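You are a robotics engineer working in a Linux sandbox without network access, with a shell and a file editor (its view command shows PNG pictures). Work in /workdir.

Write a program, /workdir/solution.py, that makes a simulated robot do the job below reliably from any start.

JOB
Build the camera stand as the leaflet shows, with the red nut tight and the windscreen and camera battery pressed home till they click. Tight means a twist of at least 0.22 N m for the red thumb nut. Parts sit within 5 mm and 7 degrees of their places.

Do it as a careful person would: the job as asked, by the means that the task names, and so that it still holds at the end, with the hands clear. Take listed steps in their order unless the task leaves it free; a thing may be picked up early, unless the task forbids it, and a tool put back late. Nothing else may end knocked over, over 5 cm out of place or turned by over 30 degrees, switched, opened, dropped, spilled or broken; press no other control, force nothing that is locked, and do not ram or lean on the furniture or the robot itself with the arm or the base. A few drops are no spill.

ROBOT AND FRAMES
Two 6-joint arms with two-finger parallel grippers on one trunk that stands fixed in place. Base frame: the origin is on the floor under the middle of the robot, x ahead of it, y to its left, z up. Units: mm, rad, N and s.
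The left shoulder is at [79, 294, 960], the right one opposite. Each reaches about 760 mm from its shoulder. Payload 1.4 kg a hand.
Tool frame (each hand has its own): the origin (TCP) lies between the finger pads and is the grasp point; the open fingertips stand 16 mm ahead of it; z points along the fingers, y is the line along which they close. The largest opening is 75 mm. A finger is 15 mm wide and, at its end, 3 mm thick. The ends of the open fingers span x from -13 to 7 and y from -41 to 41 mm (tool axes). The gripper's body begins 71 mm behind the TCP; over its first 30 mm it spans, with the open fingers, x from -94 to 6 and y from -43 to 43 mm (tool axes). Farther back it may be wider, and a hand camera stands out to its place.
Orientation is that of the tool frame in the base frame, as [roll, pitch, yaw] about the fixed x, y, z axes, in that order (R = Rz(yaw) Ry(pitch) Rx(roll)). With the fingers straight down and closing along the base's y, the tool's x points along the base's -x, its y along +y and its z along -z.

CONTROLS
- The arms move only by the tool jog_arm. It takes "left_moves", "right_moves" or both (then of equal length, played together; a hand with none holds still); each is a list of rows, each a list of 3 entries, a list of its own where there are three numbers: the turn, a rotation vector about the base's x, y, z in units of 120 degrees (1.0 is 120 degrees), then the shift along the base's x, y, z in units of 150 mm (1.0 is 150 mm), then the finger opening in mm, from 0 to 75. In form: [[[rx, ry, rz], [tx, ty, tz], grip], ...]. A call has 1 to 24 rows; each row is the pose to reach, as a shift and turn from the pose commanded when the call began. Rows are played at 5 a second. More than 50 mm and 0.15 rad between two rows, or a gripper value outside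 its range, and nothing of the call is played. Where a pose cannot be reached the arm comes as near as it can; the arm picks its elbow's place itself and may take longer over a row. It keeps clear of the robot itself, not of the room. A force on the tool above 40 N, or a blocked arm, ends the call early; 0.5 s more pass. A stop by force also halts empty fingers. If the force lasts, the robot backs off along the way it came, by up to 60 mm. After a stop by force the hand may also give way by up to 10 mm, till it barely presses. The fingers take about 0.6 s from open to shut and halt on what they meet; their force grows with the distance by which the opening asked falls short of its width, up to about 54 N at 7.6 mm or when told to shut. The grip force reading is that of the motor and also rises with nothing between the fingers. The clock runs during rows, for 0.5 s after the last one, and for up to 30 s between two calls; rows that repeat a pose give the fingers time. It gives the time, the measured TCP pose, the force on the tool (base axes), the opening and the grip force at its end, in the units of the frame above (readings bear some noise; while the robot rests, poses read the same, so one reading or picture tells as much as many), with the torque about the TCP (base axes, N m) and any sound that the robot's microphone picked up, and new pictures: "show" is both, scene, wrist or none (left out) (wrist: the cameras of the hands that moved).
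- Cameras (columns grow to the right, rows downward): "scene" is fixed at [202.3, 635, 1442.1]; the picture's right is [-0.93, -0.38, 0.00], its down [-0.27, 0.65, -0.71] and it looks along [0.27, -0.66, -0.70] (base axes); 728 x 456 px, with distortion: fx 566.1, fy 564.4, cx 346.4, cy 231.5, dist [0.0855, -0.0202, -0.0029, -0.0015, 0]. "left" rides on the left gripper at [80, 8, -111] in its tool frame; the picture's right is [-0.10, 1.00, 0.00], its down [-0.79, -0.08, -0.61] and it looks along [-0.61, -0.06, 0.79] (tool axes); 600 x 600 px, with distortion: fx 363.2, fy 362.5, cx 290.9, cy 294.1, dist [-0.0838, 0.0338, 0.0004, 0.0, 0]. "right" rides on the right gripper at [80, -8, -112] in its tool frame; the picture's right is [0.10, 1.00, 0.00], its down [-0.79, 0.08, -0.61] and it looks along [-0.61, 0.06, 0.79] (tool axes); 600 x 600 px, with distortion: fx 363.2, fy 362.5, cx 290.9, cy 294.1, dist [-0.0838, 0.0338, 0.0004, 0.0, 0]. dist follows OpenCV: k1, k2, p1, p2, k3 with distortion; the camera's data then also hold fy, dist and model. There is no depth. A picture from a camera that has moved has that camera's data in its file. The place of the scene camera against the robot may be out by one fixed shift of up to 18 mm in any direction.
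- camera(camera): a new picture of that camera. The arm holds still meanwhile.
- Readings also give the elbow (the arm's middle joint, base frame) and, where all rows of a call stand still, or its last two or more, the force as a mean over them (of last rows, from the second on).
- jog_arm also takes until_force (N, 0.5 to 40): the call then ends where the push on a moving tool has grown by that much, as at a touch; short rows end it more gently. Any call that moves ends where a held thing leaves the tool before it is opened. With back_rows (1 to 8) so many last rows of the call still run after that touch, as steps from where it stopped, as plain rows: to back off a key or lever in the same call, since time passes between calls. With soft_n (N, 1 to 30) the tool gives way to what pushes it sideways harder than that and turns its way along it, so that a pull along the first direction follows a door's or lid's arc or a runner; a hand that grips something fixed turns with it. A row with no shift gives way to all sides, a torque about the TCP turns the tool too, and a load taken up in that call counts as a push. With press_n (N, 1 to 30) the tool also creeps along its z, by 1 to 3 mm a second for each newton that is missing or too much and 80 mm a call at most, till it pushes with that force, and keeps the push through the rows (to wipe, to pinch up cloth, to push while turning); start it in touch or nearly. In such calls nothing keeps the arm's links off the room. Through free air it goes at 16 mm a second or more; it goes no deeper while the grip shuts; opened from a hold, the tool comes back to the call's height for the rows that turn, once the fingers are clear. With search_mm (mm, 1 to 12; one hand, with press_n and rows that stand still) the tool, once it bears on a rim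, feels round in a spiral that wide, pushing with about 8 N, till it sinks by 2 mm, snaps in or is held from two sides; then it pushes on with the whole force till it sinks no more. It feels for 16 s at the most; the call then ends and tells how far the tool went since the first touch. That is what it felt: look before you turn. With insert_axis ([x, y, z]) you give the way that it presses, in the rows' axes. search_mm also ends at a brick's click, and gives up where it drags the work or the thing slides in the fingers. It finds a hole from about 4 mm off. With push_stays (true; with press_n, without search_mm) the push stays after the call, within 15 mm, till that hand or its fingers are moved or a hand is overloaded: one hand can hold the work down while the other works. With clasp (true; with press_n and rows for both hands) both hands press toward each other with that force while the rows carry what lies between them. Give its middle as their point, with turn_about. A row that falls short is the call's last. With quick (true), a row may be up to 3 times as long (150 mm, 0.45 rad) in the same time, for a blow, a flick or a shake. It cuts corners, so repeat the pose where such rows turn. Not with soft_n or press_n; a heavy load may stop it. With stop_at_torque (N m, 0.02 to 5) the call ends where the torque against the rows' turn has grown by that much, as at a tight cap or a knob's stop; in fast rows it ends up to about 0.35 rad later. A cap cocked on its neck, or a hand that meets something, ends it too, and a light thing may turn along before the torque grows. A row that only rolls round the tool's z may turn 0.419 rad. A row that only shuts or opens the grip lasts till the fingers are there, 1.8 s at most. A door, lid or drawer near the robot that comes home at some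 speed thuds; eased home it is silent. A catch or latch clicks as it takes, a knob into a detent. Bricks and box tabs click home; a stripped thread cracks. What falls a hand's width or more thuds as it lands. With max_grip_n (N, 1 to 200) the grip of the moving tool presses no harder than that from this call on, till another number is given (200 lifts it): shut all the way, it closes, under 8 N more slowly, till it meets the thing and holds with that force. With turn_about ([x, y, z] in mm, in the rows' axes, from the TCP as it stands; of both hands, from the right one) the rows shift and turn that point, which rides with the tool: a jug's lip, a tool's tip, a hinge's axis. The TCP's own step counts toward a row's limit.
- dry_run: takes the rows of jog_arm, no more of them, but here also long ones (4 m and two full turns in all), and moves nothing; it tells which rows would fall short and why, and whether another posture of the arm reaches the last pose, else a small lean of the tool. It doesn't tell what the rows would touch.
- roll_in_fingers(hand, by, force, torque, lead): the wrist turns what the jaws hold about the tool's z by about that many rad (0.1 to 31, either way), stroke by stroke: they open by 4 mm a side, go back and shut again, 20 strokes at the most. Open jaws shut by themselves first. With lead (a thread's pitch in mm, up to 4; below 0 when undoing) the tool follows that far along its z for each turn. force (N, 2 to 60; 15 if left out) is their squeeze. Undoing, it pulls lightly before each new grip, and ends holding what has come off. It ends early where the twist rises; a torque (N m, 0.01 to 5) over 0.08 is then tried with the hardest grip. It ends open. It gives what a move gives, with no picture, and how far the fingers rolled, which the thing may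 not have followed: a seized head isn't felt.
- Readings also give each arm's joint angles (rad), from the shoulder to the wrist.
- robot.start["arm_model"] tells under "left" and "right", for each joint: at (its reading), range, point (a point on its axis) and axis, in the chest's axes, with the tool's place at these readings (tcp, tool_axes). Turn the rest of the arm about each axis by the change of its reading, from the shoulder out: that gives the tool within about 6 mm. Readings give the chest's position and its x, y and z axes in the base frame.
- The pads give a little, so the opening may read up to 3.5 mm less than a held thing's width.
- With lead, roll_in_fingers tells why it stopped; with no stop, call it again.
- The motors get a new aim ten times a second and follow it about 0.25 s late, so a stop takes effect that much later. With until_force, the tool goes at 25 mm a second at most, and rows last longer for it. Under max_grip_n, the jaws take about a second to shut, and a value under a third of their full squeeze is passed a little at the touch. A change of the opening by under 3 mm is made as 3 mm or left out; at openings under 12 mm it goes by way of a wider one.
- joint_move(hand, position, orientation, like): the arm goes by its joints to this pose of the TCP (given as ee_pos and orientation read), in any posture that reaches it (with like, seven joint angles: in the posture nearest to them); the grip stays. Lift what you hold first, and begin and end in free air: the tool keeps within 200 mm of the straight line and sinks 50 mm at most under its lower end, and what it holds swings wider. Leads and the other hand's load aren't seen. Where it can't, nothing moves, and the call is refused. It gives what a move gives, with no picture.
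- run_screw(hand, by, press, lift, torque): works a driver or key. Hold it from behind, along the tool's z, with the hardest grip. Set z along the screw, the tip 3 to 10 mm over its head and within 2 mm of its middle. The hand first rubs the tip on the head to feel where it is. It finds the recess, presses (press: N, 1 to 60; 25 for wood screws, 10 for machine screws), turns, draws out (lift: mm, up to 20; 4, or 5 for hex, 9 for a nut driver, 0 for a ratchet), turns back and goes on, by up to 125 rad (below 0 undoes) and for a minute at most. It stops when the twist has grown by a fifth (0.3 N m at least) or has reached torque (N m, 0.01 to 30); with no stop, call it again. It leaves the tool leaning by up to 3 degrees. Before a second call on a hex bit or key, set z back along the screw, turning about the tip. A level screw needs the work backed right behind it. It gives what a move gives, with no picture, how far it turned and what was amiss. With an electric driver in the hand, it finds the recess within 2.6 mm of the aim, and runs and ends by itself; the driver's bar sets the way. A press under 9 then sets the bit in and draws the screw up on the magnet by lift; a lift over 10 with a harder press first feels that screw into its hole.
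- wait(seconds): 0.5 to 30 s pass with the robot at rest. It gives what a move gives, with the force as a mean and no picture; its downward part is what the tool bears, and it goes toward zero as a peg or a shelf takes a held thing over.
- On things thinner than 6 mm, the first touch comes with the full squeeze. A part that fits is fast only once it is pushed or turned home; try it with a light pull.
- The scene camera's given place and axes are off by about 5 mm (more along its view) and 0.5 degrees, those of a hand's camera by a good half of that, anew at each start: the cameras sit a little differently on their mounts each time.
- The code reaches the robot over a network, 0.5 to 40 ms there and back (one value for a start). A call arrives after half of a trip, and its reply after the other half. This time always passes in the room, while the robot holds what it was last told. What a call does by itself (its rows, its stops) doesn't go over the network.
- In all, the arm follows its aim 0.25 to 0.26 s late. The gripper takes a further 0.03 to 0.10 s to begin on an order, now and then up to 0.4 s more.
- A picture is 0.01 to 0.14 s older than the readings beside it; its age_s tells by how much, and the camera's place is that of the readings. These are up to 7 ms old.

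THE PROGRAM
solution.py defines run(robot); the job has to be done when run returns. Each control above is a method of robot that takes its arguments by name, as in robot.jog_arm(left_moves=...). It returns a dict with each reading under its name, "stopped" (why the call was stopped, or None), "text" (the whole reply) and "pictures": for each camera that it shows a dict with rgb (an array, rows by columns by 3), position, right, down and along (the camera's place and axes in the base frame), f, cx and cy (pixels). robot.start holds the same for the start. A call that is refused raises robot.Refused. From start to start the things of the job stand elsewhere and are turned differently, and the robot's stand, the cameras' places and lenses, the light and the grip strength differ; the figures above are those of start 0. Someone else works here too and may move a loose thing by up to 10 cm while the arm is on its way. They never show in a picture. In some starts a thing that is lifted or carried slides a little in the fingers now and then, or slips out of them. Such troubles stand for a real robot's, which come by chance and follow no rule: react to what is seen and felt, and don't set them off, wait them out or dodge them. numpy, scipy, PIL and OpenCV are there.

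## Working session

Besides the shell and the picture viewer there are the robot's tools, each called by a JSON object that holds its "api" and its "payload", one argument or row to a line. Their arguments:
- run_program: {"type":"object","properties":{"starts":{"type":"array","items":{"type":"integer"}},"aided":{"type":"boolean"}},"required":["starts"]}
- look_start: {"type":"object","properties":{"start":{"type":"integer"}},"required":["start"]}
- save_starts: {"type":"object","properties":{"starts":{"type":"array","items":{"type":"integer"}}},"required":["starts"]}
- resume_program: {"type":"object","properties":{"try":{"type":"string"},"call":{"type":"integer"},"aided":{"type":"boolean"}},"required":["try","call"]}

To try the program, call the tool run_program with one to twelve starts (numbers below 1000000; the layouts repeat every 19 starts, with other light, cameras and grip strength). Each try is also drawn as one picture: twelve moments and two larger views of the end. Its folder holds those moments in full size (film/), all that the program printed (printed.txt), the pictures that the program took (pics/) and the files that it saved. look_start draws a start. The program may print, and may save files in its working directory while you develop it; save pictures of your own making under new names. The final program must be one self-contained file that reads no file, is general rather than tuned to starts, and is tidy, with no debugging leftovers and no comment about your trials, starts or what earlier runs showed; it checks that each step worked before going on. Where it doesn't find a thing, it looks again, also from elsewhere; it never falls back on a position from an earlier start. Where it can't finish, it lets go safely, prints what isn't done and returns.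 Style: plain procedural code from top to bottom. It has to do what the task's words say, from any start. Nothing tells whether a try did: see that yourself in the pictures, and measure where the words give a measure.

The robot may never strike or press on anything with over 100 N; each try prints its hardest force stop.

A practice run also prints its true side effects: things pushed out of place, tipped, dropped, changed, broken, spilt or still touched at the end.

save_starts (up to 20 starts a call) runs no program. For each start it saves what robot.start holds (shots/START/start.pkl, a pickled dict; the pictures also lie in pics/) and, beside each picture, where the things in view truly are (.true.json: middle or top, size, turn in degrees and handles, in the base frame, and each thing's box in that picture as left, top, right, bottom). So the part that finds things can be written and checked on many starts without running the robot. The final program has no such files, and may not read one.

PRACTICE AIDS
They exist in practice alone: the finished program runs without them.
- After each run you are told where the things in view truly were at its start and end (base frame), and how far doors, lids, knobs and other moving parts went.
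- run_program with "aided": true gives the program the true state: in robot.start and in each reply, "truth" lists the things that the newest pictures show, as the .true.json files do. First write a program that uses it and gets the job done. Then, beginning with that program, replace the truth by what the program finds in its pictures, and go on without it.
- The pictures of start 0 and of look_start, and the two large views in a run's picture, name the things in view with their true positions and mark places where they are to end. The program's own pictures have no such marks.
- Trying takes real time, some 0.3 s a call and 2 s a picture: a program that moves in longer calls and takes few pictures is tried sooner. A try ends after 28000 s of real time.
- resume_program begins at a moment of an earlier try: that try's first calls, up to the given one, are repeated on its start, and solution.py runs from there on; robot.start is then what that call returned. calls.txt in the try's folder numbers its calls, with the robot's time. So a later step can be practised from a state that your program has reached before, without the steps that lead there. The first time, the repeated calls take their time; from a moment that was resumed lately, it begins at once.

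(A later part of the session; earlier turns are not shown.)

```bash
cd /workdir; cat src/a_geometry.py src/b_models.py src/c_arm.py
```

```text
"""Builds the camera stand of the leaflet with two arms and their hand cameras.

All planning is done in the kit frame: its origin lies on the kit board under the middle of the
stand plate, x points to the sockets and z up. Poses are 4 x 4 matrices, lengths are in mm.
"""
from copy import copy
from functools import cache
from itertools import product
from types import SimpleNamespace

import cv2
import numpy as np
from scipy.linalg import block_diag
from scipy.spatial.transform import Rotation

HANDS = ("left", "right")
OTHER = {"left": "right", "right": "left"}
SIDE = {"left": 1, "right": -1}
X, Y, Z = np.eye(3)


class Trouble(Exception):
    """A step did not go as it should."""


# ---------------------------------------------------------------- poses

def frame(p=(0, 0, 0), R=None):
    T = np.eye(4)
    T[:3, 3] = p
    if R is not None:
        T[:3, :3] = R
    return T


def inv(T):
    return np.linalg.inv(T)


def carry(T, points):
    return np.asarray(points, float) @ T[:3, :3].T + T[:3, 3]


def turn(rotvec):
    return cv2.Rodrigues(np.asarray(rotvec, float))[0]


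def rotvec(T):
    return Rotation.from_matrix(T[:3, :3]).as_rotvec()


def spin(axis, degrees):
    return frame(R=turn(np.radians(degrees) * np.asarray(axis, float)))


def unit(v):
    return v / np.maximum(np.linalg.norm(v, axis=-1, keepdims=True), 1e-12)


def nudge(T, step):
    """T after a shift and a turn along its own axes."""
    return T @ frame(step[:3], turn(step[3:6]))


def gap(A, B):
    """The step that nudges A to B."""
    D = inv(A) @ B
    return np.r_[D[:3, 3], rotvec(D)]


def shove(T, step):
    """T after a shift and a turn about its origin along the outer axes."""
    return frame(T[:3, 3] + step[:3], turn(step[3:6]) @ T[:3, :3])


def apart(A, B):
    """The step that shoves A to B."""
    return np.r_[B[:3, 3] - A[:3, 3], rotvec(B[:3, :3] @ A[:3, :3].T)]


def raised(T, height):
    return frame(height * Z) @ T


def size(step):
    """Length in mm and angle in degrees of a step."""
    return np.linalg.norm(step[:3]), np.degrees(np.linalg.norm(step[3:6]))


# ---------------------------------------------------------------- shapes made of convex pieces

def ring(radius, sides, z, at=(0, 0)):
    a = (np.arange(sides) + 0.5) * 2 * np.pi / sides
    return np.c_[at[0] + radius * np.cos(a), at[1] + radius * np.sin(a), np.full(sides, z)]


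def rect(x0, x1, y0, y1, z):
    return np.array([[x0, y0, z], [x1, y0, z], [x1, y1, z], [x0, y1, z]], float)


def square(hx, hy, z, at=(0, 0)):
    return rect(at[0] - hx, at[0] + hx, at[1] - hy, at[1] + hy, z)


def upright(x, hy, z0, z1):
    return np.array([[x, -hy, z0], [x, hy, z0], [x, hy, z1], [x, -hy, z1]], float)


def prism(low, high):
    """A convex solid between two outlines. An edge is its two ends and its two faces' normals."""
    low2, high2, n = np.roll(low, -1, 0), np.roll(high, -1, 0), len(low)
    caps = [np.cross(o[1] - o[0], o[2] - o[0]) for o in (low, high)]
    normals = unit(np.vstack([np.cross(high2 - low, high - low2)] + caps))
    on = np.vstack([(low + low2 + high + high2) / 4, low[0], high[0]])
    normals *= np.sign(((on - (low.mean(0) + high.mean(0)) / 2) * normals).sum(1))[:, None]
    walls = normals[:-2]
    edges = np.concatenate([np.stack([low, low2, walls, np.tile(normals[-2], (n, 1))], 1),
                            np.stack([high, high2, walls, np.tile(normals[-1], (n, 1))], 1),
                            np.stack([low, high, walls, np.roll(walls, 1, 0)], 1)])
    return dict(edges=edges, planes=np.c_[normals, (on * normals).sum(1)], low=low, high=high)


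def box(x0, x1, y0, y1, z0, z1):
    return prism(rect(x0, x1, y0, y1, z0), rect(x0, x1, y0, y1, z1))


def block(hx, hy, z0, z1, at=(0, 0)):
    return prism(square(hx, hy, z0, at), square(hx, hy, z1, at))


def drum(radius, z0, z1, at=(0, 0), sides=20):
    return prism(ring(radius, sides, z0, at), ring(radius, sides, z1, at))


def mark(outline, normal):
    """An outline drawn on a face."""
    normals = np.tile(np.asarray(normal, float), (len(outline), 1))
    return dict(edges=np.stack([outline, np.roll(outline, -1, 0), normals, normals], 1))


def mouth(rim, throat):
    """The two outlines of a chamfered hole."""
    slope = -prism(throat, rim)["planes"][:-2, :3]
    out = np.tile(unit(rim.mean(0) - throat.mean(0)), (len(rim), 1))
    return dict(sunk=True, edges=np.concatenate([np.stack([rim, np.roll(rim, -1, 0), out, out], 1),
                                                 np.stack([throat, np.roll(throat, -1, 0), out, slope], 1)]))


def solid(pieces):
    """The pieces' bounding planes, for tests of distance and sight."""
    pieces = [p for p in pieces if "planes" in p]
    corners = np.vstack([np.vstack([p["low"], p["high"]]) for p in pieces])
    middle = (corners.min(0) + corners.max(0)) / 2
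    return SimpleNamespace(planes=np.vstack([p["planes"] for p in pieces]), corners=corners, middle=middle,
                           pieces=pieces, first=np.cumsum([0] + [len(p["planes"]) for p in pieces[:-1]]),
                           radius=np.linalg.norm(corners - middle, axis=1).max())


def distance(S, points):
    """How far the points lie outside a solid (below 0 inside; a little short near corners)."""
    return np.maximum.reduceat(S.planes[:, :3] @ points.T - S.planes[:, 3:], S.first).min(0)


def skin(pieces, step):
    """Points spread over the pieces' surfaces."""
    points = []
    for p in (p for p in pieces if "planes" in p):
        low, high = p["low"], p["high"]
        count = np.ceil(np.linalg.norm(np.roll(low, -1, 0) - low, axis=1) / step).astype(int)
        loops = [np.vstack([np.linspace(a, b, k, endpoint=False) for a, b, k in zip(o, np.roll(o, -1, 0), count)])
                 for o in (low, high)]
        points += list(np.linspace(*loops, int(np.linalg.norm(high[0] - low[0]) / step) + 2))
        for loop in loops:
            points += list(np.linspace(loop.mean(0), loop, int(np.linalg.norm(loop[0] - loop.mean(0)) / step) + 1,
                                       endpoint=False))
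    points = np.vstack(points)
    return points[np.unique(np.round(points / (0.6 * step)), axis=0, return_index=True)[1]]


def shape(pieces, step=1.5):
    """A solid with points along the edges that a camera can see."""
    S = solid(pieces)
    edges = np.concatenate([p["edges"] for p in pieces])
    piece = np.concatenate([np.full(len(p["edges"]), i) for i, p in enumerate(pieces)])
    drawn = np.array(["planes" not in p for p in pieces])[piece]
    steps = np.array([p.get("step", step) for p in pieces])[piece]
    count = np.maximum(1, np.round(np.linalg.norm(edges[:, 1] - edges[:, 0], axis=1) / steps)).astype(int)
    i = np.repeat(np.arange(len(edges)), count)
    along = edges[i, 1] - edges[i, 0]
    P = edges[i, 0] + np.concatenate([(np.arange(c) + 0.5) / c for c in count])[:, None] * along
    across = np.cross(unit(along), edges[i, 2])
    filled = sum((distance(S, P + 0.2 * (np.cos(a) * edges[i, 2] + np.sin(a) * across)) < 0).astype(int)
                 for a in (np.arange(16) + 0.5) * np.pi / 8)
    keep = drawn[i] | ((filled != 8) & (filled < 16))
    i = i[keep]
    S.P, S.tangent, S.N1, S.N2 = P[keep], unit(along[keep]), edges[i, 2], edges[i, 3]
    S.drawn, S.piece = drawn[i], piece[i]
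    S.sunk = np.array(["sunk" in p for p in pieces])[S.piece]
    S.sharp = S.drawn | ((S.N1 * S.N2).sum(1) < 0.75)
    S.pieces = pieces
    return S


def hidden(S, points, eye, grow):
    """Which points the solid, grown by so much, hides from the eye."""
    normals, offsets = S.planes[:, :3], S.planes[:, 3:] + grow
    a = normals @ points.T - offsets
    b = normals @ eye[:, None] - offsets - a
    t = -a / np.where(np.abs(b) < 1e-9, 1e-9, b)
    enter = np.maximum.reduceat(np.where(b < 0, t, 0), S.first)
    leave = np.minimum.reduceat(np.where(b >= 0, t, 1), S.first)
    return (np.maximum(enter, 0) < np.minimum(leave, 1)).any(0)


# ---------------------------------------------------------------- the gripper

def finger(side):
    """A finger of the shut gripper: its tip, its middle and its root."""
    cuts = [rect(x0, x1, side * y0, side * y1, z) for z, x0, x1, y0, y1 in (
        (15.7, -6.3, 5.6, 0.2, 2.9), (-11.6, -29.1, 6.1, 0.6, 7.5), (-50.3, -48.6, 6.4, 4.4, 23.2))]
    return [prism(cuts[1], cuts[0]), prism(cuts[2], cuts[1]), box(-94, 7, side * 2, side * 28, -71, -52)]


def moved(pieces, T):
    return [prism(carry(T, p["low"]), carry(T, p["high"])) for p in pieces]


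def limb(a, b, radius):
    z = unit(b - a)
    x = unit(np.cross(z, [0.3, 0.5, 0.8]))
    return moved([drum(radius, -radius / 2, np.linalg.norm(b - a) + radius / 2, sides=8)],
                 frame(a, np.c_[x, np.cross(z, x), z]))[0]


FINGERS = {side: finger(side) for side in (1, -1)}
PALM = [box(-94, 7, -48, 48, -104, -62), drum(42, -166, -104, (-44, 0), 10), box(0, 75, -14, 14, -140, -120),
        *moved([block(17, 24, -27, 3)], frame((80, 0, -111)) @ spin(Y, -37.7))]
FINGER_SKIN = {side: np.vstack([skin(f[:1], 5), skin(f[1:2], 10), skin(f[2:], 20)]) for side, f in FINGERS.items()}
PALM_SKIN = skin(PALM, 22)
WIDEST = 75.0


@cache
def gripper(opening, bare=False):
    """The gripper; bare, it is as much of it as its own camera can see."""
    return solid(PALM[:1 if bare else None] + [
        p for side, f in FINGERS.items() for p in moved(f, frame(side * opening / 2 * Y))])


OUTERMOST = gripper(0).corners


def gripper_skin(opening):
    return np.vstack([PALM_SKIN] + [points + side * opening / 2 * Y for side, points in FINGER_SKIN.items()])


# ---------------------------------------------------------------- the kit and what stands round it

def painted(piece, colour, step=1.5):
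    return dict(piece, colour=colour, step=step)


def socket(half, bore, z0, z1, at):
    return [painted(block(half, half, z0, z1, at), "dark"),
            mouth(square(bore + 2, bore + 2, z1, at), square(bore, bore, z1 - 2, at))]


PLATE_TOP, TABLE_TOP = 7.0, -5.0
LAMP_SOCKET, POST_SOCKET, MIC_SOCKET = (62.3, 76.1), (62.3, 0), (62.3, -76.2)
BOARD, PLATE, GREEN = (-160, 180, -310, 310), (-85, 85, -105, 105), (-78.2, 34.7, -92.4, 92.4)
KIT = shape([
    painted(mark(rect(*GREEN, PLATE_TOP), Z), "green", 3),
    painted(box(*BOARD, TABLE_TOP, 0), None, 8),
    painted(box(*PLATE, 0, PLATE_TOP), "dark", 4),
    *socket(8.8, 4.2, PLATE_TOP, 33.3, LAMP_SOCKET),
    *socket(16.8, 10.3, PLATE_TOP, 43.3, POST_SOCKET),
    painted(drum(12.95, PLATE_TOP, 33.4, MIC_SOCKET), "dark"),
    mouth(ring(10.2, 20, 33.4, MIC_SOCKET), ring(8.1, 20, 31.3, MIC_SOCKET)),
    painted(block(17.8, 17.8, 0, 25.5, (105, 175)), "dark", 2.5),
    painted(block(11.9, 11.9, 0, 25.6, (105, -180)), "dark", 2.5),
    painted(drum(13.9, 0, 25, (120, -270)), "dark", 2.5),
    painted(block(7.9, 31.9, 0, 15.8, (30, -255)), "dark", 2.5),
    painted(block(19, 19, 0, 22.6, (-90, -165)), "dark", 2.5),
    painted(block(9.5, 16.5, 0, 10, (-90, -250)), "dark", 2.5)])
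FIXTURES = [solid([p]) for p in KIT.pieces[3:] if "planes" in p]
LEAFLET = solid([prism(rect(193, 420, -260, 260, TABLE_TOP), rect(385, 420, -260, 260, 268))])
TRAY_AREA = (185, 400, 225, 530)
TRAY = solid([box(*TRAY_AREA, TABLE_TOP, 45)])


def within(area, points, grow=0.0):
    x, y = points[..., 0], points[..., 1]
    return (x > area[0] - grow) & (x < area[1] + grow) & (y > area[2] - grow) & (y < area[3] + grow)


def level_grid(area, step, height):
    return np.stack(np.meshgrid(np.arange(area[0], area[1], step), np.arange(area[2], area[3], step), float(height)),
                    -1)[:, :, 0]


def ground(points, grow=0.0):
    """Height of the plate, the board or the table under the points."""
    return np.where(within(PLATE, points, grow), PLATE_TOP, np.where(within(BOARD, points, grow), 0, TABLE_TOP))


# ---------------------------------------------------------------- the parts, each as it stands in the stand

def lamp_pieces():
    head = [box(-4.7, 11, -30.8, 30.8, 64.5, 103.7), box(-12, -4.7, -30.8, 30.8, 64.5, 67)]
    for s in (1, -1):
        head += [box(-12, -4.7, s * 27.7, s * 30.8, 67, 104), box(-12, -8.8, s * 24, s * 27.7, 67, 104)]
    return [painted(p, "dark") for p in head] + [
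        painted(block(4, 4, 0, 64.5), "silver"), painted(mark(upright(-4.7, 26.5, 68.7, 101), -X), "light")]


def arm_pieces():
    pieces = [box(-54, 16, -16, 16, 0, 14.6), block(26, 26, 0, 14.6, (-80, 0))]
    for a, b in ((1, 1), (1, -1), (-1, 1), (-1, -1)):
        pieces += [box(-80 + a * 20.7, -80 + a * 23.2, b * 13.5, b * 23.2, 14.6, 20.8),
                   box(-80 + a * 13.5, -80 + a * 20.7, b * 20.7, b * 23.2, 14.6, 20.8)]
    holes = [mark(outline, normal) for z, normal in ((14.6, Z), (0, -Z))
             for outline in (square(6.1, 6.1, z), ring(13.4, 24, z, (-80, 0)))]
    return [painted(p, "blue") for p in pieces] + holes


def part(pieces, colour, turns, rests, grips, **more):
    """A part looks the same after each of its turns, and can lie with any of its rests' sides down.

    A grip is a point between the fingertips, the axis along which they close, the width there and a cost.
    """
    S = shape(pieces)
    S.colour, S.turns, S.grips, S.skin = colour, turns, grips, skin(pieces, 4)
    S.rests = [lying(S, down) for down in rests]
    core = solid([p for p in pieces if p.get("colour") == colour])
    S.core, sides = core.middle, np.ptp(core.corners, axis=0)
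    S.twins = [frame(S.core, R) @ frame(-S.core) for R in Rotation.create_group("O").as_matrix()
               if np.abs(np.abs(R @ sides) / sides - 1).max() < 0.15]
    vars(S).update(round=len(turns) > 8, firm=len(rests), holder=None, telltale=X, squeeze=200, give=0, slack=0,
                   rim=more["depth"], push=8, clicks=False, hollow=False, play=(3.5, 5.5))
    vars(S).update(more)
    return S


def lying(S, down):
    """The pose of a part that lies with this side down and its middle over the origin."""
    down = unit(np.asarray(down, float))
    T = frame(R=Rotation.align_vectors([-Z], [down])[0].as_matrix())
    return frame(-carry(T, S.middle) * [1, 1, 0] - carry(T, S.corners)[:, 2].min() * Z) @ T


def about_z(count):
    return [spin(Z, 360 * k / count) for k in range(count)]


def flat_turns(height):
    over = frame(height * Z) @ spin(X, 180)
    return about_z(2) + [T @ over for T in about_z(2)]


PARTS = {
    "lamp": part(
        lamp_pieces(), "dark", about_z(1), (-X, X, Y, -Y, Z),
        [((0, 0, 84), Y, 62, 0), ((0, 0, 94), Y, 62, 0.3), ((-0.5, 23, 84), X, 23, 1), ((-0.5, -23, 84), X, 23, 1),
         ((3.1, 0, 92), X, 15.7, 0.6), ((3, 19, 84), Z, 39.5, 0.8), ((3, -19, 84), Z, 39.5, 0.8),
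         ((0, 0, 45), Y, 8, 0.6), ((0, 0, 45), X, 8, 0.6), ((0, 0, 22), Y, 8, 1.2), ((0, 0, 22), X, 8, 1.2)],
        holder=(105, -180, 0, 26), base="kit", seat=frame((*LAMP_SOCKET, PLATE_TOP)), depth=26.3),
    "diffuser": part(
        [painted(block(1.5, 27.5, 0, 51), "white")], "white", flat_turns(51), (X,),
        [((0, y, z), X, 3, 0.3 + abs(y) / 60) for y in (-17, 0, 17) for z in (42, 9)]
        + [((0, 0, z), Y, 55, 0.5) for z in (44, 25.5, 7)],
        holder=(30, -255, 0, 16), base="lamp", seat=frame((-8.2, 0, 67)), depth=37, slack=12, squeeze=20, firm=0),
    "microphone": part(
        [painted(drum(8, 0, 88), "silver")], "silver", about_z(24), (X,),
        [((0, 0, z), Y, 16, cost) for z, cost in ((58, 0), (74, 0.3), (35, 0.3), (14, 0.8))],
        holder=(120, -270, 0, 25), base="kit", seat=frame((*MIC_SOCKET, PLATE_TOP)), depth=26.4),
    "windscreen": part(
        [painted(drum(15, 0, 38, sides=24), "orange")], "orange", about_z(24), (X, -Z, Z),
        [((0, 0, 22), Y, 30, 0), ((0, 0, 30), Y, 30, 0.5), ((0, 0, 9), Y, 30, 0.8), ((-5, 0, 19), Z, 38, 1.2)],
        base="microphone", seat=frame((0, 0, 65)), depth=23, slack=2, squeeze=8, give=6, telltale=Z, clicks=True,
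        hollow=True),
    "post": part(
        [painted(p, "silver") for p in (block(10, 10, 0, 160.3), block(6, 6, 160.3, 173), drum(2.85, 173, 188, sides=12))],
        "silver", about_z(4), (X,),
        [((0, 0, z), Y, 20, cost) for z, cost in ((95, 0), (120, 0.2), (145, 0.5), (70, 0.2), (35, 0.8))],
        holder=(105, 175, 0, 26), base="kit", seat=frame((*POST_SOCKET, PLATE_TOP)), depth=36.3),
    "arm": part(
        arm_pieces(), "blue", about_z(1), (-Z, Z, (-0.1, 1, 0), (-0.1, -1, 0)),
        [((x, 0, 9), Y, 32, cost) for x, cost in ((-15, 0), (-33, 0.2), (3, 0.3))]
        + [((-80, 0, 9), Y, 52, 1.2), ((-25, 0, 7.3), Z, 14.6, 1)],
        base="post", seat=frame((0, 0, 160.3)), depth=28, rim=12.7, play=(7.5, 8)),
    "nut": part(
        [painted(drum(16.6, 8, 22), "red"), painted(drum(8.8, 0, 8, sides=16), "dark")],
        "red", about_z(24), (-Z, Z, X),
        [((0, 0, 15), X, 33, 0), ((0, 0, 13), Z, 22, 1)],
        base="post", seat=frame((0, 0, 174.8)), depth=13.2, slack=5.5, play=(8.5, 8)),
    "camera": part(
        [painted(block(20, 20, 22, 58), "dark"), painted(drum(12, 0, 22), "dark"),
         mouth(square(7.4, 14.4, 58), square(5.9, 12.9, 56.5)), painted(mark(upright(-20, 16.3, 30.5, 54.2), -X), "light")],
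        "dark", about_z(1), (-Z, Z, X, -X, Y, -Y),
        [((0, 0, 40), Y, 40, 0), ((0, 0, 40), X, 40, 0.1), ((0, 0, 48), Y, 40, 0.4), ((0, 0, 48), X, 40, 0.5),
         ((0, 0, 10), Y, 24, 1), ((0, 0, 10), X, 24, 1)],
        holder=(-90, -165, 2, 23), base="arm", seat=frame((-80, 0, -7.2)), depth=22),
    "battery": part(
        [painted(block(5.5, 12.5, 0, 33), "yellow")], "yellow", flat_turns(33), (X, Y, Z),
        [((x, 0, z), Y, 25, 0.2 * abs(x) / 4 + (z > 25) * 0.3) for x in (-4, 0, 4) for z in (22, 27)]
        + [((4, 0, 16.5), Z, 33, 0.6), ((0, 0, 24), X, 11, 0.2)],
        base="camera", seat=frame((0, 0, 39)), depth=19, slack=2, push=28, clicks=True),
}


# ---------------------------------------------------------------- the arms' kinematics

LOWEST = np.array([-2.583, -1.535, 0.035, -1.535, 0.035, -2.059])
HIGHEST = np.array([3.019, 2.059, 3.054, 1.535, 3.106, 2.059])
UPPER_ARM, FOREARM, FOREARM_BEND, WRIST_LINK, WRIST_MOTOR = 264.0, 252.24, 0.24017, 73.9, 44.0
WRIST_IN_TOOL = np.array([-44.0, 0, -166.35])
STIFFNESS = np.array([400, 400, 400, 12, 12, 12]) * 1000.0


def forward(hand, q):
    """Tool poses in the base frame for rows of joint angles, and the places of the arm's joints."""
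    q, side = np.atleast_2d(q), SIDE[hand]
    heading = -side * q[:, 0]
    out = np.c_[np.cos(heading), np.sin(heading), 0 * heading]
    left = np.cross(Z, out)
    pitch = np.cumsum(q[:, 1:4], 1) - [0, FOREARM_BEND, 0]
    links = np.sin(pitch).T[:, :, None] * out + np.cos(pitch).T[:, :, None] * Z
    shoulder = np.array([60, 300 * side, 960]) + 20 * out
    elbow = shoulder + UPPER_ARM * links[0]
    bend = elbow + FOREARM * links[1]
    wrist = bend + WRIST_LINK * links[2]
    axis = np.cross(left, links[2])
    z = np.sin(q[:, 4:5]) * links[2] - side * np.cos(q[:, 4:5]) * left
    x = np.cos(q[:, 5:6]) * axis - side * np.sin(q[:, 5:6]) * np.cross(z, axis)
    T = np.tile(np.eye(4), (len(q), 1, 1))
    T[:, :3, :3] = np.stack([x, np.cross(z, x), z], 2)
    T[:, :3, 3] = wrist - T[:, :3, :3] @ WRIST_IN_TOOL
    return T, np.stack([shoulder, elbow, bend, wrist, wrist - WRIST_MOTOR * axis], 1)


def backward(hand, T):
    """Joint angles for a stack of tool poses in the base frame; out of reach, the elbow's is below 0."""
    T, side = np.reshape(T, (-1, 4, 4)), SIDE[hand]
    x, z = T[:, :3, 0], T[:, :3, 2]
    wrist = T[:, :3, 3] + T[:, :3, :3] @ WRIST_IN_TOOL - [60, 300 * side, 960]
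    heading = np.arctan2(wrist[:, 1], wrist[:, 0])
    out = np.c_[np.cos(heading), np.sin(heading), 0 * heading]
    left = np.cross(Z, out)
    last = np.arctan2((z * out).sum(1), z[:, 2]) % (2 * np.pi)
    ahead = (wrist * out).sum(1) - 20 - WRIST_LINK * np.sin(last)
    above = wrist[:, 2] - WRIST_LINK * np.cos(last)
    cosine = (ahead ** 2 + above ** 2 - UPPER_ARM ** 2 - FOREARM ** 2) / (2 * UPPER_ARM * FOREARM)
    knee = np.arccos(np.clip(cosine, -1, 1))
    lift = np.arctan2(ahead, above) - np.arctan2(FOREARM * np.sin(knee), UPPER_ARM + FOREARM * np.cos(knee))
    axis = np.cos(last)[:, None] * out - np.sin(last)[:, None] * Z
    return np.c_[-side * heading, lift, np.where(cosine < 1, knee + FOREARM_BEND, 1 - cosine),
                 last - lift - knee - FOREARM_BEND, np.arccos(np.clip(-side * (z * left).sum(1), -1, 1)),
                 np.arctan2(-side * (x * np.cross(z, axis)).sum(1), (x * axis).sum(1))]


def leeway(q):
    """How far (rad) each posture is from the ends of the joints' ranges and from a stretched elbow."""
    room = np.minimum(q - LOWEST, HIGHEST - q)
    room[:, 2] = np.minimum(room[:, 2], (q[:, 2] - FOREARM_BEND - 0.25) / 3)
    room[:, 4] -= 0.25
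    return room.min(1)
```

```bash
cd /workdir; cat src/d_vision.py src/e_hands.py
```

```text
# ---------------------------------------------------------------- pictures

def view(picture, hand):
    rgb = picture["rgb"].astype(np.float32)
    u, _, v = np.linalg.svd(np.c_[picture["right"], picture["down"], picture["along"]])
    return SimpleNamespace(
        hand=hand, given=frame(picture["position"], u @ v), rgb=cv2.GaussianBlur(rgb, (0, 0), 0.8),
        tone=cv2.GaussianBlur(16 * np.sqrt(rgb + 8), (0, 0), 0.6), dist=np.array(picture["dist"], float),
        lens=np.array([[picture["f"], 0, picture["cx"]], [0, picture["fy"], picture["cy"]], [0, 0, 1]]),
        robot=[], maps={})


def project(V, points):
    """Pixels of points given in the camera's frame."""
    x, y = (points[..., k] / np.maximum(points[..., 2], 1) for k in (0, 1))
    r = np.minimum(x * x + y * y, 2.5)
    k1, k2, p1, p2 = V.dist[:4]
    scale = 1 + k1 * r + k2 * r * r
    return np.stack([V.lens[0, 0] * (x * scale + 2 * p1 * x * y + p2 * (r + 2 * x * x)) + V.lens[0, 2],
                     V.lens[1, 1] * (y * scale + p1 * (r + 2 * y * y) + 2 * p2 * x * y) + V.lens[1, 2]], -1)


def lens_pose(V):
    return V.tool @ V.mount


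def pixels(V, points):
    return project(V, carry(inv(lens_pose(V)), points))


def on_level(V, places, height):
    """Where the rays through these pixels meet a level plane."""
    T = lens_pose(V)
    xy = cv2.undistortPoints(np.asarray(places, float).reshape(-1, 1, 2), V.lens, V.dist).reshape(-1, 2)
    rays = np.c_[xy, np.ones(len(xy))] @ T[:3, :3].T
    return T[:3, 3] + rays * ((height - T[2, 3]) / np.minimum(rays[:, 2], -1e-3))[:, None]


def sample(image, places):
    flat = places.reshape(-1, 2).astype(np.float32)
    padded = np.vstack([flat, np.zeros((1024 - len(flat) % 1024, 2), np.float32)]).reshape(-1, 1024, 2)
    values = cv2.remap(image, padded, None, cv2.INTER_LINEAR, borderMode=cv2.BORDER_REPLICATE)
    return values.reshape((-1,) + image.shape[2:])[:len(flat)].reshape(places.shape[:-1] + image.shape[2:])


def in_sight(V, points, blockers):
    """Which points lie in the picture with none of the blockers, each a solid, a pose and a growth, in the way."""
    T = lens_pose(V)
    seen = carry(inv(T), points)
    places = project(V, seen)
    clear = (seen[:, 2] > 25) & (places > 3).all(1) & (places < np.array(V.rgb.shape[1::-1]) - 4).all(1)
    rays = unit(points - T[:3, 3])
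    for S, pose, grow in blockers:
        middle = carry(pose, S.middle) - T[:3, 3]
        near = clear & (middle @ middle - np.maximum(rays @ middle, 0) ** 2 < (S.radius + grow + 1) ** 2)
        if near.any():
            back = inv(pose)
            clear[near] = ~hidden(S, carry(back, points[near]), carry(back, T[:3, 3]), grow)
    return clear


def edges_in_sight(V, S, pose, blockers):
    eye = carry(inv(pose), lens_pose(V)[:3, 3])
    toward = unit(eye - S.P)
    a, b = (toward * S.N1).sum(1), (toward * S.N2).sum(1)
    i = np.flatnonzero((((a > 0) != (b > 0)) & ~S.drawn) | (S.sharp & (a > 0.05) & (b > 0.05)))
    lifted = S.P[i] + np.where(S.sunk[i, None], 7, 0) * toward[i]
    return i[in_sight(V, carry(pose, lifted), [(S, pose, -0.25)] + blockers)]


# ---------------------------------------------------------------- fitting edges

def body(S, pose, hand=None, spread=None, pivot=None):
    """A shape at a pose in the kit frame, or in a hand's tool frame.

    With a spread it may be fitted: by about so many mm and degrees along and about the pivot's axes.
    """
    return SimpleNamespace(shape=S, pose=pose, hand=hand, spread=spread, rivals=[],
                           pivot=frame(carry(pose, S.middle)) if pivot is None else pivot)


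def find_edges(V, points, tangents, reach):
    """For model edge points in the camera's frame, the picture's strongest edges across them."""
    places = project(V, points)
    along = unit(project(V, points + 0.5 * tangents) - places)
    across = np.c_[-along[:, 1], along[:, 0]]
    steps = np.arange(-reach - 2, reach + 3.0)
    lines = places[:, None] + steps[:, None] * across[:, None]
    profile = sum(sample(V.tone, lines + k * along[:, None]) for k in (-1.5, 0, 1.5)) / 3
    slope = np.sqrt(((profile[:, 2:] - profile[:, :-2]) ** 2).mean(-1)) / 2
    a, b, c = slope[:, :-2], slope[:, 1:-1], slope[:, 2:]
    offsets = steps[2:-2] + np.clip(0.5 * (a - c) / np.minimum(a - 2 * b + c, -1e-6), -0.5, 0.5)
    pull = np.stack([((project(V, points + 0.01 * e) - places) * across).sum(1) / 0.01 for e in np.eye(3)], 1)
    return offsets, np.where((b > a) & (b >= c) & (b > 1.5), np.minimum(b, 12), 0), pull


def settle(views, bodies, sigmas, others=(), start=np.zeros(6)):
    """Moves the views' hands and the free bodies till the bodies' edges lie on those in the pictures.

    Each body is told how many of its edge points were in sight, how many were met, and how far it went.
    """
    free = [b for b in bodies if b.spread is not None]
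    slot = {id(item): slice(6 * k, 6 * k + 6) for k, item in enumerate(list(views) + free)}
    prior = block_diag(*[inv(V.doubt) for V in views],
                       *[np.diag(np.r_[b.spread[:3], np.radians(b.spread[3:])] ** -2.0) for b in free])
    x, first = np.zeros(len(prior)), {id(V): V.tool for V in views} | {id(b): b.pose for b in free}
    holder = {V.hand: V for V in views}
    x[:6], views[0].tool = start, nudge(views[0].tool, start)

    def parent(b):
        return holder[b.hand].tool if b.hand else np.eye(4)

    for turn_number, sigma in enumerate(sigmas):
        if turn_number % 3 == 0:
            sights = [(V, b, edges_in_sight(V, b.shape, parent(b) @ b.pose, [
                (o.shape, parent(o) @ o.pose, 0.0 if o.shape is KIT else 0.7) for o in [*bodies, *others] if o is not b
            ] + [(o.shape, V.tool @ o.pose if o.hand else o.pose, 1.0) for o in V.robot]))
                for V in views for b in bodies]
        H, g = prior.copy(), -prior @ x
        for b in bodies:
            b.seen = b.met = 0
        for V, b, i in sights:
            if len(i) < 3:
                continue
            to_lens = inv(lens_pose(V)) @ parent(b)
            points = carry(to_lens @ b.pose, b.shape.P[i])
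            offsets, peaks, pull = find_edges(V, points, b.shape.tangent[i] @ (to_lens @ b.pose)[:3, :3].T,
                                              int(2.5 * sigma) + 1)
            votes = peaks * np.exp(-offsets ** 2 / (2 * sigma ** 2))
            best = np.arange(len(i)), votes.argmax(1)
            weight = votes[best] / (votes.sum(1) + 1.5)
            b.seen += len(i)
            b.met += np.count_nonzero((np.abs(offsets[best]) < 1.2) & (weight > 0.25))
            J = np.zeros((len(i), len(x)))
            for item, F, sign in ((V, inv(V.mount), -1), (holder.get(b.hand), to_lens, 1), (b, to_lens @ b.pivot, 1)):
                if id(item) in slot:
                    local = pull @ F[:3, :3]
                    J[:, slot[id(item)]] += sign * np.c_[local, np.cross(carry(inv(F), points), local)]
            weighted = J.T * (0.2 * weight / sigma ** 2)
            H, g = H + weighted @ J, g + weighted @ offsets[best]
        x = x + np.linalg.solve(H, g)
        for V in views:
            V.tool = nudge(first[id(V)], x[slot[id(V)]])
        for b in free:
            b.pose = nudge(b.pivot, x[slot[id(b)]]) @ inv(b.pivot) @ first[id(b)]
    doubt = inv(H)
    for item in [*views, *free]:
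        item.went, item.left = x[slot[id(item)]], doubt[slot[id(item)], slot[id(item)]]
    for b in bodies:
        b.share = b.met / max(b.seen, 1)


# ---------------------------------------------------------------- where the hands truly are

# An arm's errors: offsets of its joints, their sag, the kit's place against the arm, and the joints' play.
OFFSETS, SAG, STAND, PLAY = slice(0, 6), slice(6, 12), slice(12, 18), slice(18, 24)
USUAL_ERRORS = np.r_[np.zeros(6), np.radians([0, 0.55, 0.15, 0.45, 0, 0]), np.zeros(12)]
ERROR_SIZES = np.r_[np.radians([1, 1.2, 1.2, 2.5, 2.5, 2.5]), np.radians([0.01, 0.3, 0.3, 0.4, 0.3, 0.1]),
                    12, 12, 7, np.radians([0.3, 0.3, 2]), np.radians([0.05, 0.08, 0.08, 0.15, 0.15, 0.15])]
BACKLASH = np.radians(0.09)
PICTURE_ERROR = np.diag(np.r_[0.25, 0.25, 0.25, np.radians([0.05, 0.05, 0.05])] ** 2)


def new_hand(name, reading):
    hand = SimpleNamespace(name=name, errors=USUAL_ERRORS, doubt=np.diag(ERROR_SIZES ** 2), kit=None, mount=None,
                           white=None, grip=WIDEST, load=None, held_width=0, leans=False, shunned=[])
    take_reading(hand, reading)
    hand.aim, hand.q_seen = hand.read, hand.q
    return hand


def take_reading(hand, reading):
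    hand.read = frame(reading[hand.name + "_ee_pos"],
                      Rotation.from_euler("xyz", reading[hand.name + "_orientation"]).as_matrix())
    hand.q = backward(hand.name, hand.read)[0]
    hand.width = max(reading[hand.name + "_width"], 0)
    hand.force = np.array(reading.get(hand.name + "_mean force", reading[hand.name + "_wrist_force"]))
    hand.torque = np.array(reading[hand.name + "_wrist_torque"])


def play_left(hand, q):
    """The share of the joints' play, as last seen, that still holds at these angles."""
    return np.exp(-np.abs(q - hand.q_seen) / 0.25)


def joint_errors(hand, q, errors):
    T, joints = forward(hand.name, q)
    lever = (T @ [-40, 0, -110, 1])[:, None, :3] - joints[:, [0, 0, 1, 2, 3, 3]]
    left = np.cross(Z, unit(joints[:, 0] - [60, 300 * SIDE[hand.name], 960]))
    axes = np.stack([0 * left, left, left, left, np.cross(left, unit(joints[:, 3] - joints[:, 2])), T[:, :3, 2]], 1)
    moments = (np.cross(Z, lever) * axes).sum(2) / [1, 400, 300, 150, 100, 10]
    return errors[..., OFFSETS] + errors[..., SAG] * moments + errors[..., PLAY] * play_left(hand, q)


def kit_pose(hand):
    """The kit frame in the base frame, as this arm finds it."""
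    return nudge(hand.kit, hand.errors[STAND])


def posture(hand):
    return hand.q + joint_errors(hand, hand.q, hand.errors)[0]


def tool_pose(hand):
    return inv(kit_pose(hand)) @ forward(hand.name, posture(hand))[0][0]


def postures_for(hand, poses):
    return backward(hand.name, kit_pose(hand) @ poses)


def readings_for(hand, q):
    """The poses that are read when the arm truly has these postures."""
    first = q - joint_errors(hand, q, hand.errors)
    return forward(hand.name, q - joint_errors(hand, first, hand.errors))[0]


def expect(hand, V):
    """Gives a new view the pose that the arm's known errors lead one to expect, and its doubt."""
    keep = np.ones(24)
    keep[PLAY] = play_left(hand, hand.q)
    hand.errors, hand.q_seen = hand.errors * keep, hand.q
    hand.doubt = hand.doubt * np.outer(keep, keep) + np.diag((1 - keep ** 2) * ERROR_SIZES ** 2)
    trials = hand.errors + 1e-3 * np.diag(ERROR_SIZES)
    q = np.tile(hand.q, (24, 1))
    poses = forward(hand.name, q + joint_errors(hand, q, trials))[0]
    V.tool, V.mount = tool_pose(hand), hand.mount
    slopes = np.array([gap(V.tool, inv(nudge(hand.kit, e[STAND])) @ T) for e, T in zip(trials, poses)]).T
    slopes /= 1e-3 * ERROR_SIZES
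    V.doubt = slopes @ hand.doubt @ slopes.T + np.outer(slopes[:, 0], slopes[:, 0]) * BACKLASH ** 2 + PICTURE_ERROR
    V.gain = hand.doubt @ slopes.T @ inv(V.doubt)


def learn(hand, V):
    """Takes what a fitted view shows into the arm's errors."""
    hand.errors = hand.errors + V.gain @ V.went
    hand.doubt = hand.doubt - V.gain @ (V.doubt - V.left) @ V.gain.T
    V.doubt = V.left


def fit_mount(hand, V):
    """Finds where the camera sits on its hand from the outlines of the fingers."""
    V.tool, V.mount = inv(hand.read) @ V.given, np.eye(4)
    V.doubt = np.diag([2.5] * 3 + [0.004] * 3) ** 2
    fingers = [body(shape(f[:2]), frame(side * hand.width / 2 * Y)) for side, f in FINGERS.items()]
    for b in fingers:
        b.shape.sharp[:] = False
        b.shape.N1[b.shape.P[:, 2] < -45] = b.shape.N2[b.shape.P[:, 2] < -45] = 0
    best = None
    for shift in (0 * X, 3 * X, -3 * X, 3 * Y, -3 * Y):
        trial = copy(V)
        trial.tool = nudge(V.tool, np.r_[shift, 0, 0, 0])
        settle([trial], fingers, (5, 4, 3, 2, 1.5, 1, 1, 0.7, 0.7))
        share = np.mean([b.share for b in fingers])
        if best is None or share > best[0] + 0.03:
            best = share, trial.tool
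    return best
```

```bash
cd /workdir; cat src/f_motion.py src/g_looking.py
```

```text
# ---------------------------------------------------------------- free room

SHELF = solid([box(-200, 163, -600, 600, 600, 872), box(-200, 135, -420, 420, 600, 925)])
LINK_RADIUS = 48.0


def place_of(job, b):
    return tool_pose(job.hands[b.hand]) @ b.pose if b.hand else b.pose


def arm_solids(hand, q=None, opening=None, bare=False):
    """The gripper and the links of an arm, each with its pose in the kit frame."""
    T, joints = forward(hand.name, posture(hand) if q is None else q)
    back = inv(kit_pose(hand))
    links = solid([limb(a, b, LINK_RADIUS - 6) for a, b in zip(joints[0], joints[0, 1:])])
    return [(gripper(hand.width if opening is None else opening, bare), back @ T[0]), (links, back)]


def obstacles(job, hand, skip=(), other_arm=True):
    found = [(S, np.eye(4)) for S in (*FIXTURES, LEAFLET, TRAY)] + [(SHELF, inv(kit_pose(hand)))]
    found += [(b.shape, place_of(job, b)) for name, b in job.things.items()
              if name not in skip and b.hand != hand.name]
    return found + (arm_solids(job.hands[OTHER[hand.name]]) if other_arm else [])


def room(points, solids, cap=30.0, floor=True):
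    """For each set of points, their least distance from the solids; the ground counts as a little farther."""
    flat = points.reshape(-1, 3)
    least = np.minimum(flat[:, 2] - ground(flat, 3) + 2.5, cap) if floor else np.full(len(flat), cap)
    x, y, z = np.ascontiguousarray(flat.T)
    for S, pose in solids:
        corners = carry(pose, S.corners)
        low, high = corners.min(0) - cap, corners.max(0) + cap
        near = np.flatnonzero((z < high[2]) & (x > low[0]) & (x < high[0]) & (y > low[1]) & (y < high[1]) & (z > low[2]))
        if len(near):
            least[near] = np.minimum(least[near], distance(S, carry(inv(pose), flat[near])))
    return least.reshape(points.shape[:-1]).min(-1)


def spread_over(poses, points):
    return points @ poses[:, :3, :3].transpose(0, 2, 1) + poses[:, None, :3, 3]


def clearance(hand, q, solids, opening, load=None):
    """How near the arm comes to the solids in each posture."""
    T, joints = forward(hand.name, q)
    back = inv(kit_pose(hand))
    links = np.concatenate([np.linspace(joints[:, k], joints[:, k + 1], n, axis=1)[:, skip:]
                            for k, n, skip in ((0, 6, 3), (1, 7, 1), (2, 3, 1), (3, 2, 1))], 1)
    fingers = np.vstack([points + side * opening / 2 * Y for side, points in FINGER_SKIN.items()])
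    least = np.minimum(room(spread_over(back @ T, fingers), solids), room(spread_over(back @ T, PALM_SKIN), solids, 34) - 4)
    if load is not None:
        least = np.minimum(least, room(spread_over(back @ T, load), solids))
    return np.minimum(least, room(carry(back, links), solids, 30 + LINK_RADIUS) - LINK_RADIUS)


def load_skin(job, hand):
    b = job.things.get(hand.load)
    return None if b is None else carry(b.pose, b.shape.skin[::3])


# ---------------------------------------------------------------- moving

def absorb(job, reply):
    for hand in job.hands.values():
        take_reading(hand, reply)
    job.heard += reply["text"].lower()


def play(job, hand, poses, may_stop=False, **options):
    """Sends the tool through poses, given as they are read. Tells whether it was stopped on the way."""
    poses = [T for a, b in zip([hand.aim, *poses], poses) for T in steps_to(a, apart(a, b), 45, 0.14)]
    for k in range(0, len(poses), 24):
        steps = [apart(hand.aim, T) for T in poses[k:k + 24]]
        rows = [[(s[3:] / np.radians(120)).tolist(), (s[:3] / 150).tolist(), float(hand.grip)] for s in steps]
        reply = job.robot.jog_arm(**{hand.name + "_moves": rows}, **options)
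        absorb(job, reply)
        aim, short = poses[k:k + 24][-1], "out of reach" in reply["text"]
        bumped, hand.leans = "leant on" in reply["text"] and not hand.leans, "leant on" in reply["text"]
        hand.aim = hand.read if reply["stopped"] or short and size(apart(hand.read, aim))[0] > 6 else aim
        if hand.load and hand.grip == 0 and lost_load(job, hand, reply):
            name, hand.load = hand.load, None
            forget(job, name)
            raise Trouble(f"the {name} slipped out of the {hand.name} hand")
        if reply["stopped"]:
            if may_stop:
                return True
            raise Trouble(f"the {hand.name} arm was stopped: {reply['stopped']}")
        if bumped or short and size(apart(hand.read, aim))[0] > 20:
            raise Trouble(f"the {hand.name} arm does not get through")
    return False


def forget(job, name):
    """Strikes a part from those whose places are known, and notes where to look for it first."""
    job.lost[name] = place_of(job, job.things.pop(name))


def lost_load(job, hand, reply):
    return hand.width < min(2, hand.held_width - 3) or "left the" in str(reply["stopped"])


def steps_to(start, step, length, angle=0.1):
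    count = int(max(size(step)[0] / length, np.linalg.norm(step[3:]) / angle)) + 1
    return [shove(start, step * k / count) for k in range(1, count + 1)]


def reading_at(hand, pose):
    q = postures_for(hand, pose)
    if leeway(q)[0] < -0.06:
        raise Trouble(f"a pose is out of the {hand.name} arm's reach")
    return readings_for(hand, q)[0]


def glide(job, hand, pose, length=12.0, hold=1, **options):
    """Moves the tool in a straight line by as much as it is away from the pose."""
    poses = steps_to(hand.aim, apart(hand.read, reading_at(hand, pose)), length)
    return play(job, hand, poses + poses[-1:] * hold, **options)


def home_in(job, hand, pose, tip):
    """Brings a point that rides with the tool onto its place against the joints' friction, each time from above."""
    goal, lever = reading_at(hand, pose), frame(tip)
    for gain in (0.9, 0.6, 0.5):
        error = apart(hand.read @ lever, goal @ lever)
        if np.linalg.norm(error[:2]) < 0.7 and abs(error[2]) < 2 and size(error)[1] < 1:
            return
        aim = shove(hand.aim @ lever, gain * error) @ inv(lever)
        play(job, hand, steps_to(hand.aim, apart(hand.aim, raised(aim, 12)), 8)
             + [raised(aim, height) for height in (12, 9, 6, 4, 2.5, 1.5, 0.7, 0)])


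def twists(hand, q, tip):
    """For each posture, the joints' torques (N mm) that one newton downward at the tip calls for."""
    q = np.atleast_2d(q)[:, None] + 1e-4 * np.eye(7, 6, -1)
    heights = (forward(hand.name, q.reshape(-1, 6))[0][:, 2] @ np.r_[tip, 1]).reshape(-1, 7)
    return (heights[:, :1] - heights[:, 1:]) / 1e-4


def leaning(hand, pose, tip, force):
    """The command that makes the soft joints press straight down at the tip while the tool is read at this pose."""
    q = backward(hand.name, pose)
    return forward(hand.name, q + force * twists(hand, q, tip) / STIFFNESS)[0][0]


def set_grip(job, hand, opening, **options):
    hand.grip = opening
    play(job, hand, [hand.aim] * 2, **options)


def between(hand, postures):
    """Closely spaced postures along straight lines in the joints, and how far along each one is."""
    q = [postures[0][None]]
    for a, b in zip(postures, postures[1:]):
        q.append(np.linspace(a, b, int(np.abs((b - a) * [650, 600, 450, 260, 220, 130]).max() / 14) + 2)[1:])
    q = np.vstack(q)
    T = forward(hand.name, q)[0]
    shifts = np.linalg.norm(np.diff(T[:, :3, 3], axis=0), axis=1)
    turns = np.linalg.norm(np.diff(T[:, :3, :3], axis=0), axis=(1, 2)) / np.sqrt(2)
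    return q, np.r_[0, np.cumsum(np.maximum(shifts, 300 * turns) + 1e-6)]


def detours(hand, start, goal):
    """Lists of postures to pass through, the plainest first."""
    def lifted(q, height):
        up = backward(hand.name, raised(forward(hand.name, q)[0][0], height))
        return up[0] if leeway(up)[0] > 0.03 else q - [0, height / 450, 0, 0, 0, 0]

    yield []
    heights = (0, 40, 90, 160, 240)
    for a, b in sorted(((a, b) for a in heights for b in heights), key=sum)[1:]:
        yield [lifted(start, a), lifted(goal, b)]
    chance = np.random.default_rng(0)
    for _ in range(120):
        middle = (start + goal) / 2 + chance.normal(size=6) * [0.4, 0.3, 0.3, 0.4, 0.4, 0.4] - [0, 0.45, 0, 0, 0, 0]
        yield [lifted(start, chance.choice(heights[:3])), middle, lifted(goal, chance.choice(heights[:3]))]


def travel(job, hand, pose, opening=None):
    """Takes the hand to a pose along a way that keeps clear of all that is known, slowly where it is close."""
    start, goal = posture(hand), postures_for(hand, pose)[0]
    solids, load = obstacles(job, hand), load_skin(job, hand)
    opening = hand.grip if opening is None else opening
    wide, best = max(hand.width, opening), None
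    for through in detours(hand, start, goal):
        if through and leeway(np.array(through)).min() < 0:
            continue
        q, along = between(hand, [start, *through, goal])
        free = clearance(hand, q, solids, wide, load)
        needed = np.minimum(20, np.minimum(free[0] - 1 + 0.2 * along, free[-1] - 1 + 0.2 * (along[-1] - along)))
        spare = (free - needed).min()
        if best is None or spare > best[0]:
            best = spare, q, along, free
        if spare >= 0:
            break
    spare, q, along, free = best
    if spare < -8:
        raise Trouble(f"no free way for the {hand.name} arm")
    marks = [0.0]
    while marks[-1] < along[-1]:
        near = free[np.abs(along - marks[-1]) < 40].min()
        marks.append(marks[-1] + min(np.clip(1.3 * near, 10, 36), 12 + 0.6 * marks[-1], 6 + 0.5 * (along[-1] - marks[-1])))
    poses = readings_for(hand, np.array([np.interp(marks[1:], along, angles) for angles in q.T]).T)
    slack = apart(hand.read, hand.aim)
    hand.grip = opening
    play(job, hand, [shove(T, slack * max(0, 0.8 - 0.2 * k)) for k, T in enumerate([*poses, *[poses[-1]] * 2])])
    hand.aim = shove(hand.aim, 0.3 * apart(hand.aim, hand.read))


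def park(job, hand):
    """Takes the hand up and out to its own side."""
    rest = inv(kit_pose(hand)) @ frame((290, 420 * SIDE[hand.name], 1010)) @ spin(Y, 180)
    if size(apart(tool_pose(hand), rest))[0] > 30:
        travel(job, hand, rest)


# ---------------------------------------------------------------- looking

GAZE = unit(np.array([0, -0.33, 1.0]))
BOARD_POINTS = np.array([p for p in level_grid(BOARD, 15, 0).reshape(-1, 3) if not within(PLATE, p, 15)])


def body_pose(V, b):
    return V.tool @ b.pose if b.hand else b.pose


def robot_bodies(job, V):
    """The grippers and links as bodies that may hide things."""
    found = []
    for hand in job.hands.values():
        own = V.hand == hand.name
        (fingers, pose), (links, back) = arm_solids(hand, bare=own)
        found += [body(fingers, np.eye(4), hand.name)] if own else [body(fingers, pose), body(links, back)]
    return found


def things_as_seen(job, views, skip=()):
    own = {V.hand for V in views}
    return [b if b.hand in own else body(b.shape, place_of(job, b)) for name, b in job.things.items()
            if name in PARTS and name not in skip]


def snap(job, hand):
    return view(job.robot.camera(camera=hand.name)["pictures"][hand.name], hand.name)


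def fit_kit(V, others, sigmas, start=np.zeros(6)):
    trial, kit = copy(V), body(KIT, np.eye(4))
    settle([trial], [kit], sigmas, others, start)
    trial.share, trial.seen, trial.met = kit.share, kit.seen, kit.met
    return trial


def look(job, hand, V=None):
    """Takes a picture and finds from the kit's edges where it was taken from."""
    V = V or snap(job, hand)
    expect(hand, V)
    V.robot, others = robot_bodies(job, V), things_as_seen(job, [V])
    best = fit_kit(V, others, (6, 5, 4, 3, 2, 1.5, 1, 1))
    if best.share < 0.72 and best.seen > 80:
        unsure, wide, chance = copy(hand), copy(V), np.random.default_rng(0)
        unsure.doubt = hand.doubt + np.diag(np.r_[np.zeros(18), np.full(6, 0.012 ** 2)])
        expect(unsure, wide)
        for _ in range(14):
            trial = fit_kit(wide, others, (14, 10, 7, 5, 3, 2, 1.5, 1, 1), chance.multivariate_normal(np.zeros(6), wide.doubt))
            if trial.share > best.share + 0.1 and trial.seen > 0.7 * best.seen:
                best, hand.doubt = trial, unsure.doubt if trial.share > 0.55 else hand.doubt
            if best.share > 0.72:
                break
    V.share = best.share
    if best.share > 0.55:
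        learn(hand, best)
        V = best
    board = BOARD_POINTS[in_sight(V, BOARD_POINTS, [(b.shape, body_pose(V, b), 3) for b in V.robot + others])]
    if len(board) > 40 or hand.white is None:
        hand.white = np.median(sample(V.rgb, pixels(V, board)) if len(board) else V.rgb.reshape(-1, 3), 0)
    V.white = hand.white
    return V


def viewpoint(job, hand, points, distances, cost=None, skip=(), keep_off=()):
    """A tool pose from which the hand's camera sees the points; cost rates the directions toward the camera."""
    target = points.mean(0)
    heading, rise, span, roll = (a.ravel() for a in np.meshgrid(
        np.radians(np.arange(0, 360, 15)), np.radians([12, 25, 40, 55, 70]), distances, np.radians(np.arange(0, 360, 30))))
    back = np.c_[np.cos(rise) * np.cos(heading), np.cos(rise) * np.sin(heading), np.sin(rise)]
    level = unit(np.cross(Z, back))
    right = np.cos(roll)[:, None] * level + np.sin(roll)[:, None] * np.cross(back, level)
    lenses = np.tile(np.eye(4), (len(back), 1, 1))
    lenses[:, :3, :3] = np.stack([right, np.cross(right, back), -back], 2) @ np.array([X, np.cross(GAZE, X), GAZE])
    lenses[:, :3, 3] = target + span[:, None] * back
    poses = lenses @ inv(hand.mount)
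    q = postures_for(hand, poses)
    costs = (0.15 * np.linalg.norm(q - posture(hand), axis=1) + 3 * np.maximum(0, 0.35 - leeway(q))
             + 0.004 * np.abs(span - distances[0]) + (0 if cost is None else cost(back)))
    order = np.argsort(costs)
    order = order[leeway(q[order]) > 0.1]
    solids = obstacles(job, hand) + list(keep_off)
    screens = obstacles(job, hand, (*skip, "unknown"))
    best = None
    for batch in np.array_split(order, len(order) // 60 + 1):
        if not len(batch) or best is not None and costs[batch[0]] > best[0]:
            break
        for k in batch[clearance(hand, q[batch], solids, WIDEST, load_skin(job, hand)) > 20]:
            covered = np.any([hidden(S, carry(inv(T), points), carry(inv(T), lenses[k, :3, 3]), 0) for S, T in screens], 0)
            if best is None or costs[k] + 3 * covered.mean() < best[0]:
                best = costs[k] + 3 * covered.mean(), poses[k]
    if best is None:
        raise Trouble(f"the {hand.name} camera finds no place to look from")
    return best[1]


def from_above(back):
    return 3 * (1 - back[:, 2])


def aslant(back):
    return 3 * np.abs(back[:, 2] - 0.65)


def look_at(job, points, distances, cost, skip=()):
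    """Looks at points with the hand on their side of the table."""
    hand = job.hands["left" if carry(kit_pose(job.hands["left"]), points.mean(0))[1] > 0 else "right"]
    park(job, job.hands[OTHER[hand.name]])
    travel(job, hand, viewpoint(job, hand, points, distances, cost, skip), WIDEST)
    return look(job, hand)


def greenness(V):
    r, g, b = V.rgb.transpose(2, 0, 1)
    return np.clip((g - np.maximum(r, b)) / (g + 15), 0, 0.25)


def fit_plate(job, hand, V):
    """Finds the kit from the plate's green patch in this view, and learns the arm's errors from it."""
    V.tool, V.mount = tool_pose(hand), hand.mount
    green = greenness(V)
    outlines = cv2.findContours((green > 0.11).astype(np.uint8), cv2.RETR_EXTERNAL, cv2.CHAIN_APPROX_NONE)[0]
    patch = shape([*KIT.pieces[:1], painted(box(*PLATE, 0, PLATE_TOP), None, 1000)])
    for outline in sorted(outlines, key=cv2.contourArea, reverse=True)[:2]:
        middle, sides, angle = cv2.minAreaRect(on_level(V, outline[:, 0], PLATE_TOP)[:, :2].astype(np.float32))
        if not (85 < min(sides) < 140 and 150 < max(sides) < 220):
            continue
        heading = (angle + (90 if sides[0] > sides[1] else 0) + 90) % 180 - 90
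        trial = copy(hand)
        trial.kit = kit_pose(hand) @ frame((*middle, 0)) @ spin(Z, heading) @ frame((-np.mean(GREEN[:2]), 0, 0))
        rough = copy(V)
        rough.tone = cv2.merge([200 * green] * 3)
        expect(trial, rough)
        settle([rough], [body(patch, np.eye(4))], (20, 15, 10, 6, 4, 3, 2, 1.5),
               [body(gripper(hand.width, True), np.eye(4), hand.name)])
        learn(trial, rough)
        job.hands[hand.name] = trial
        fitted = look(job, trial, V)
        if fitted.share > 0.6:
            return fitted
        job.hands[hand.name] = hand
    return None


def find_kit(job, name):
    """Lets one hand look over the table till it has the plate well in view."""
    for x, y in ((0, 0), (0, 0), (0, 130), (0, -130), (-90, 0), (90, 0), (0, 250), (0, -250)):
        hand = job.hands[name]
        patch = carry(frame((x - 20, y, PLATE_TOP)), square(50, 80, 0))
        travel(job, hand, viewpoint(job, hand, patch, (400, 450), from_above), WIDEST)
        V = fit_plate(job, hand, snap(job, hand))
        if V:
            return V
    raise Trouble("the stand plate is not to be found")
```

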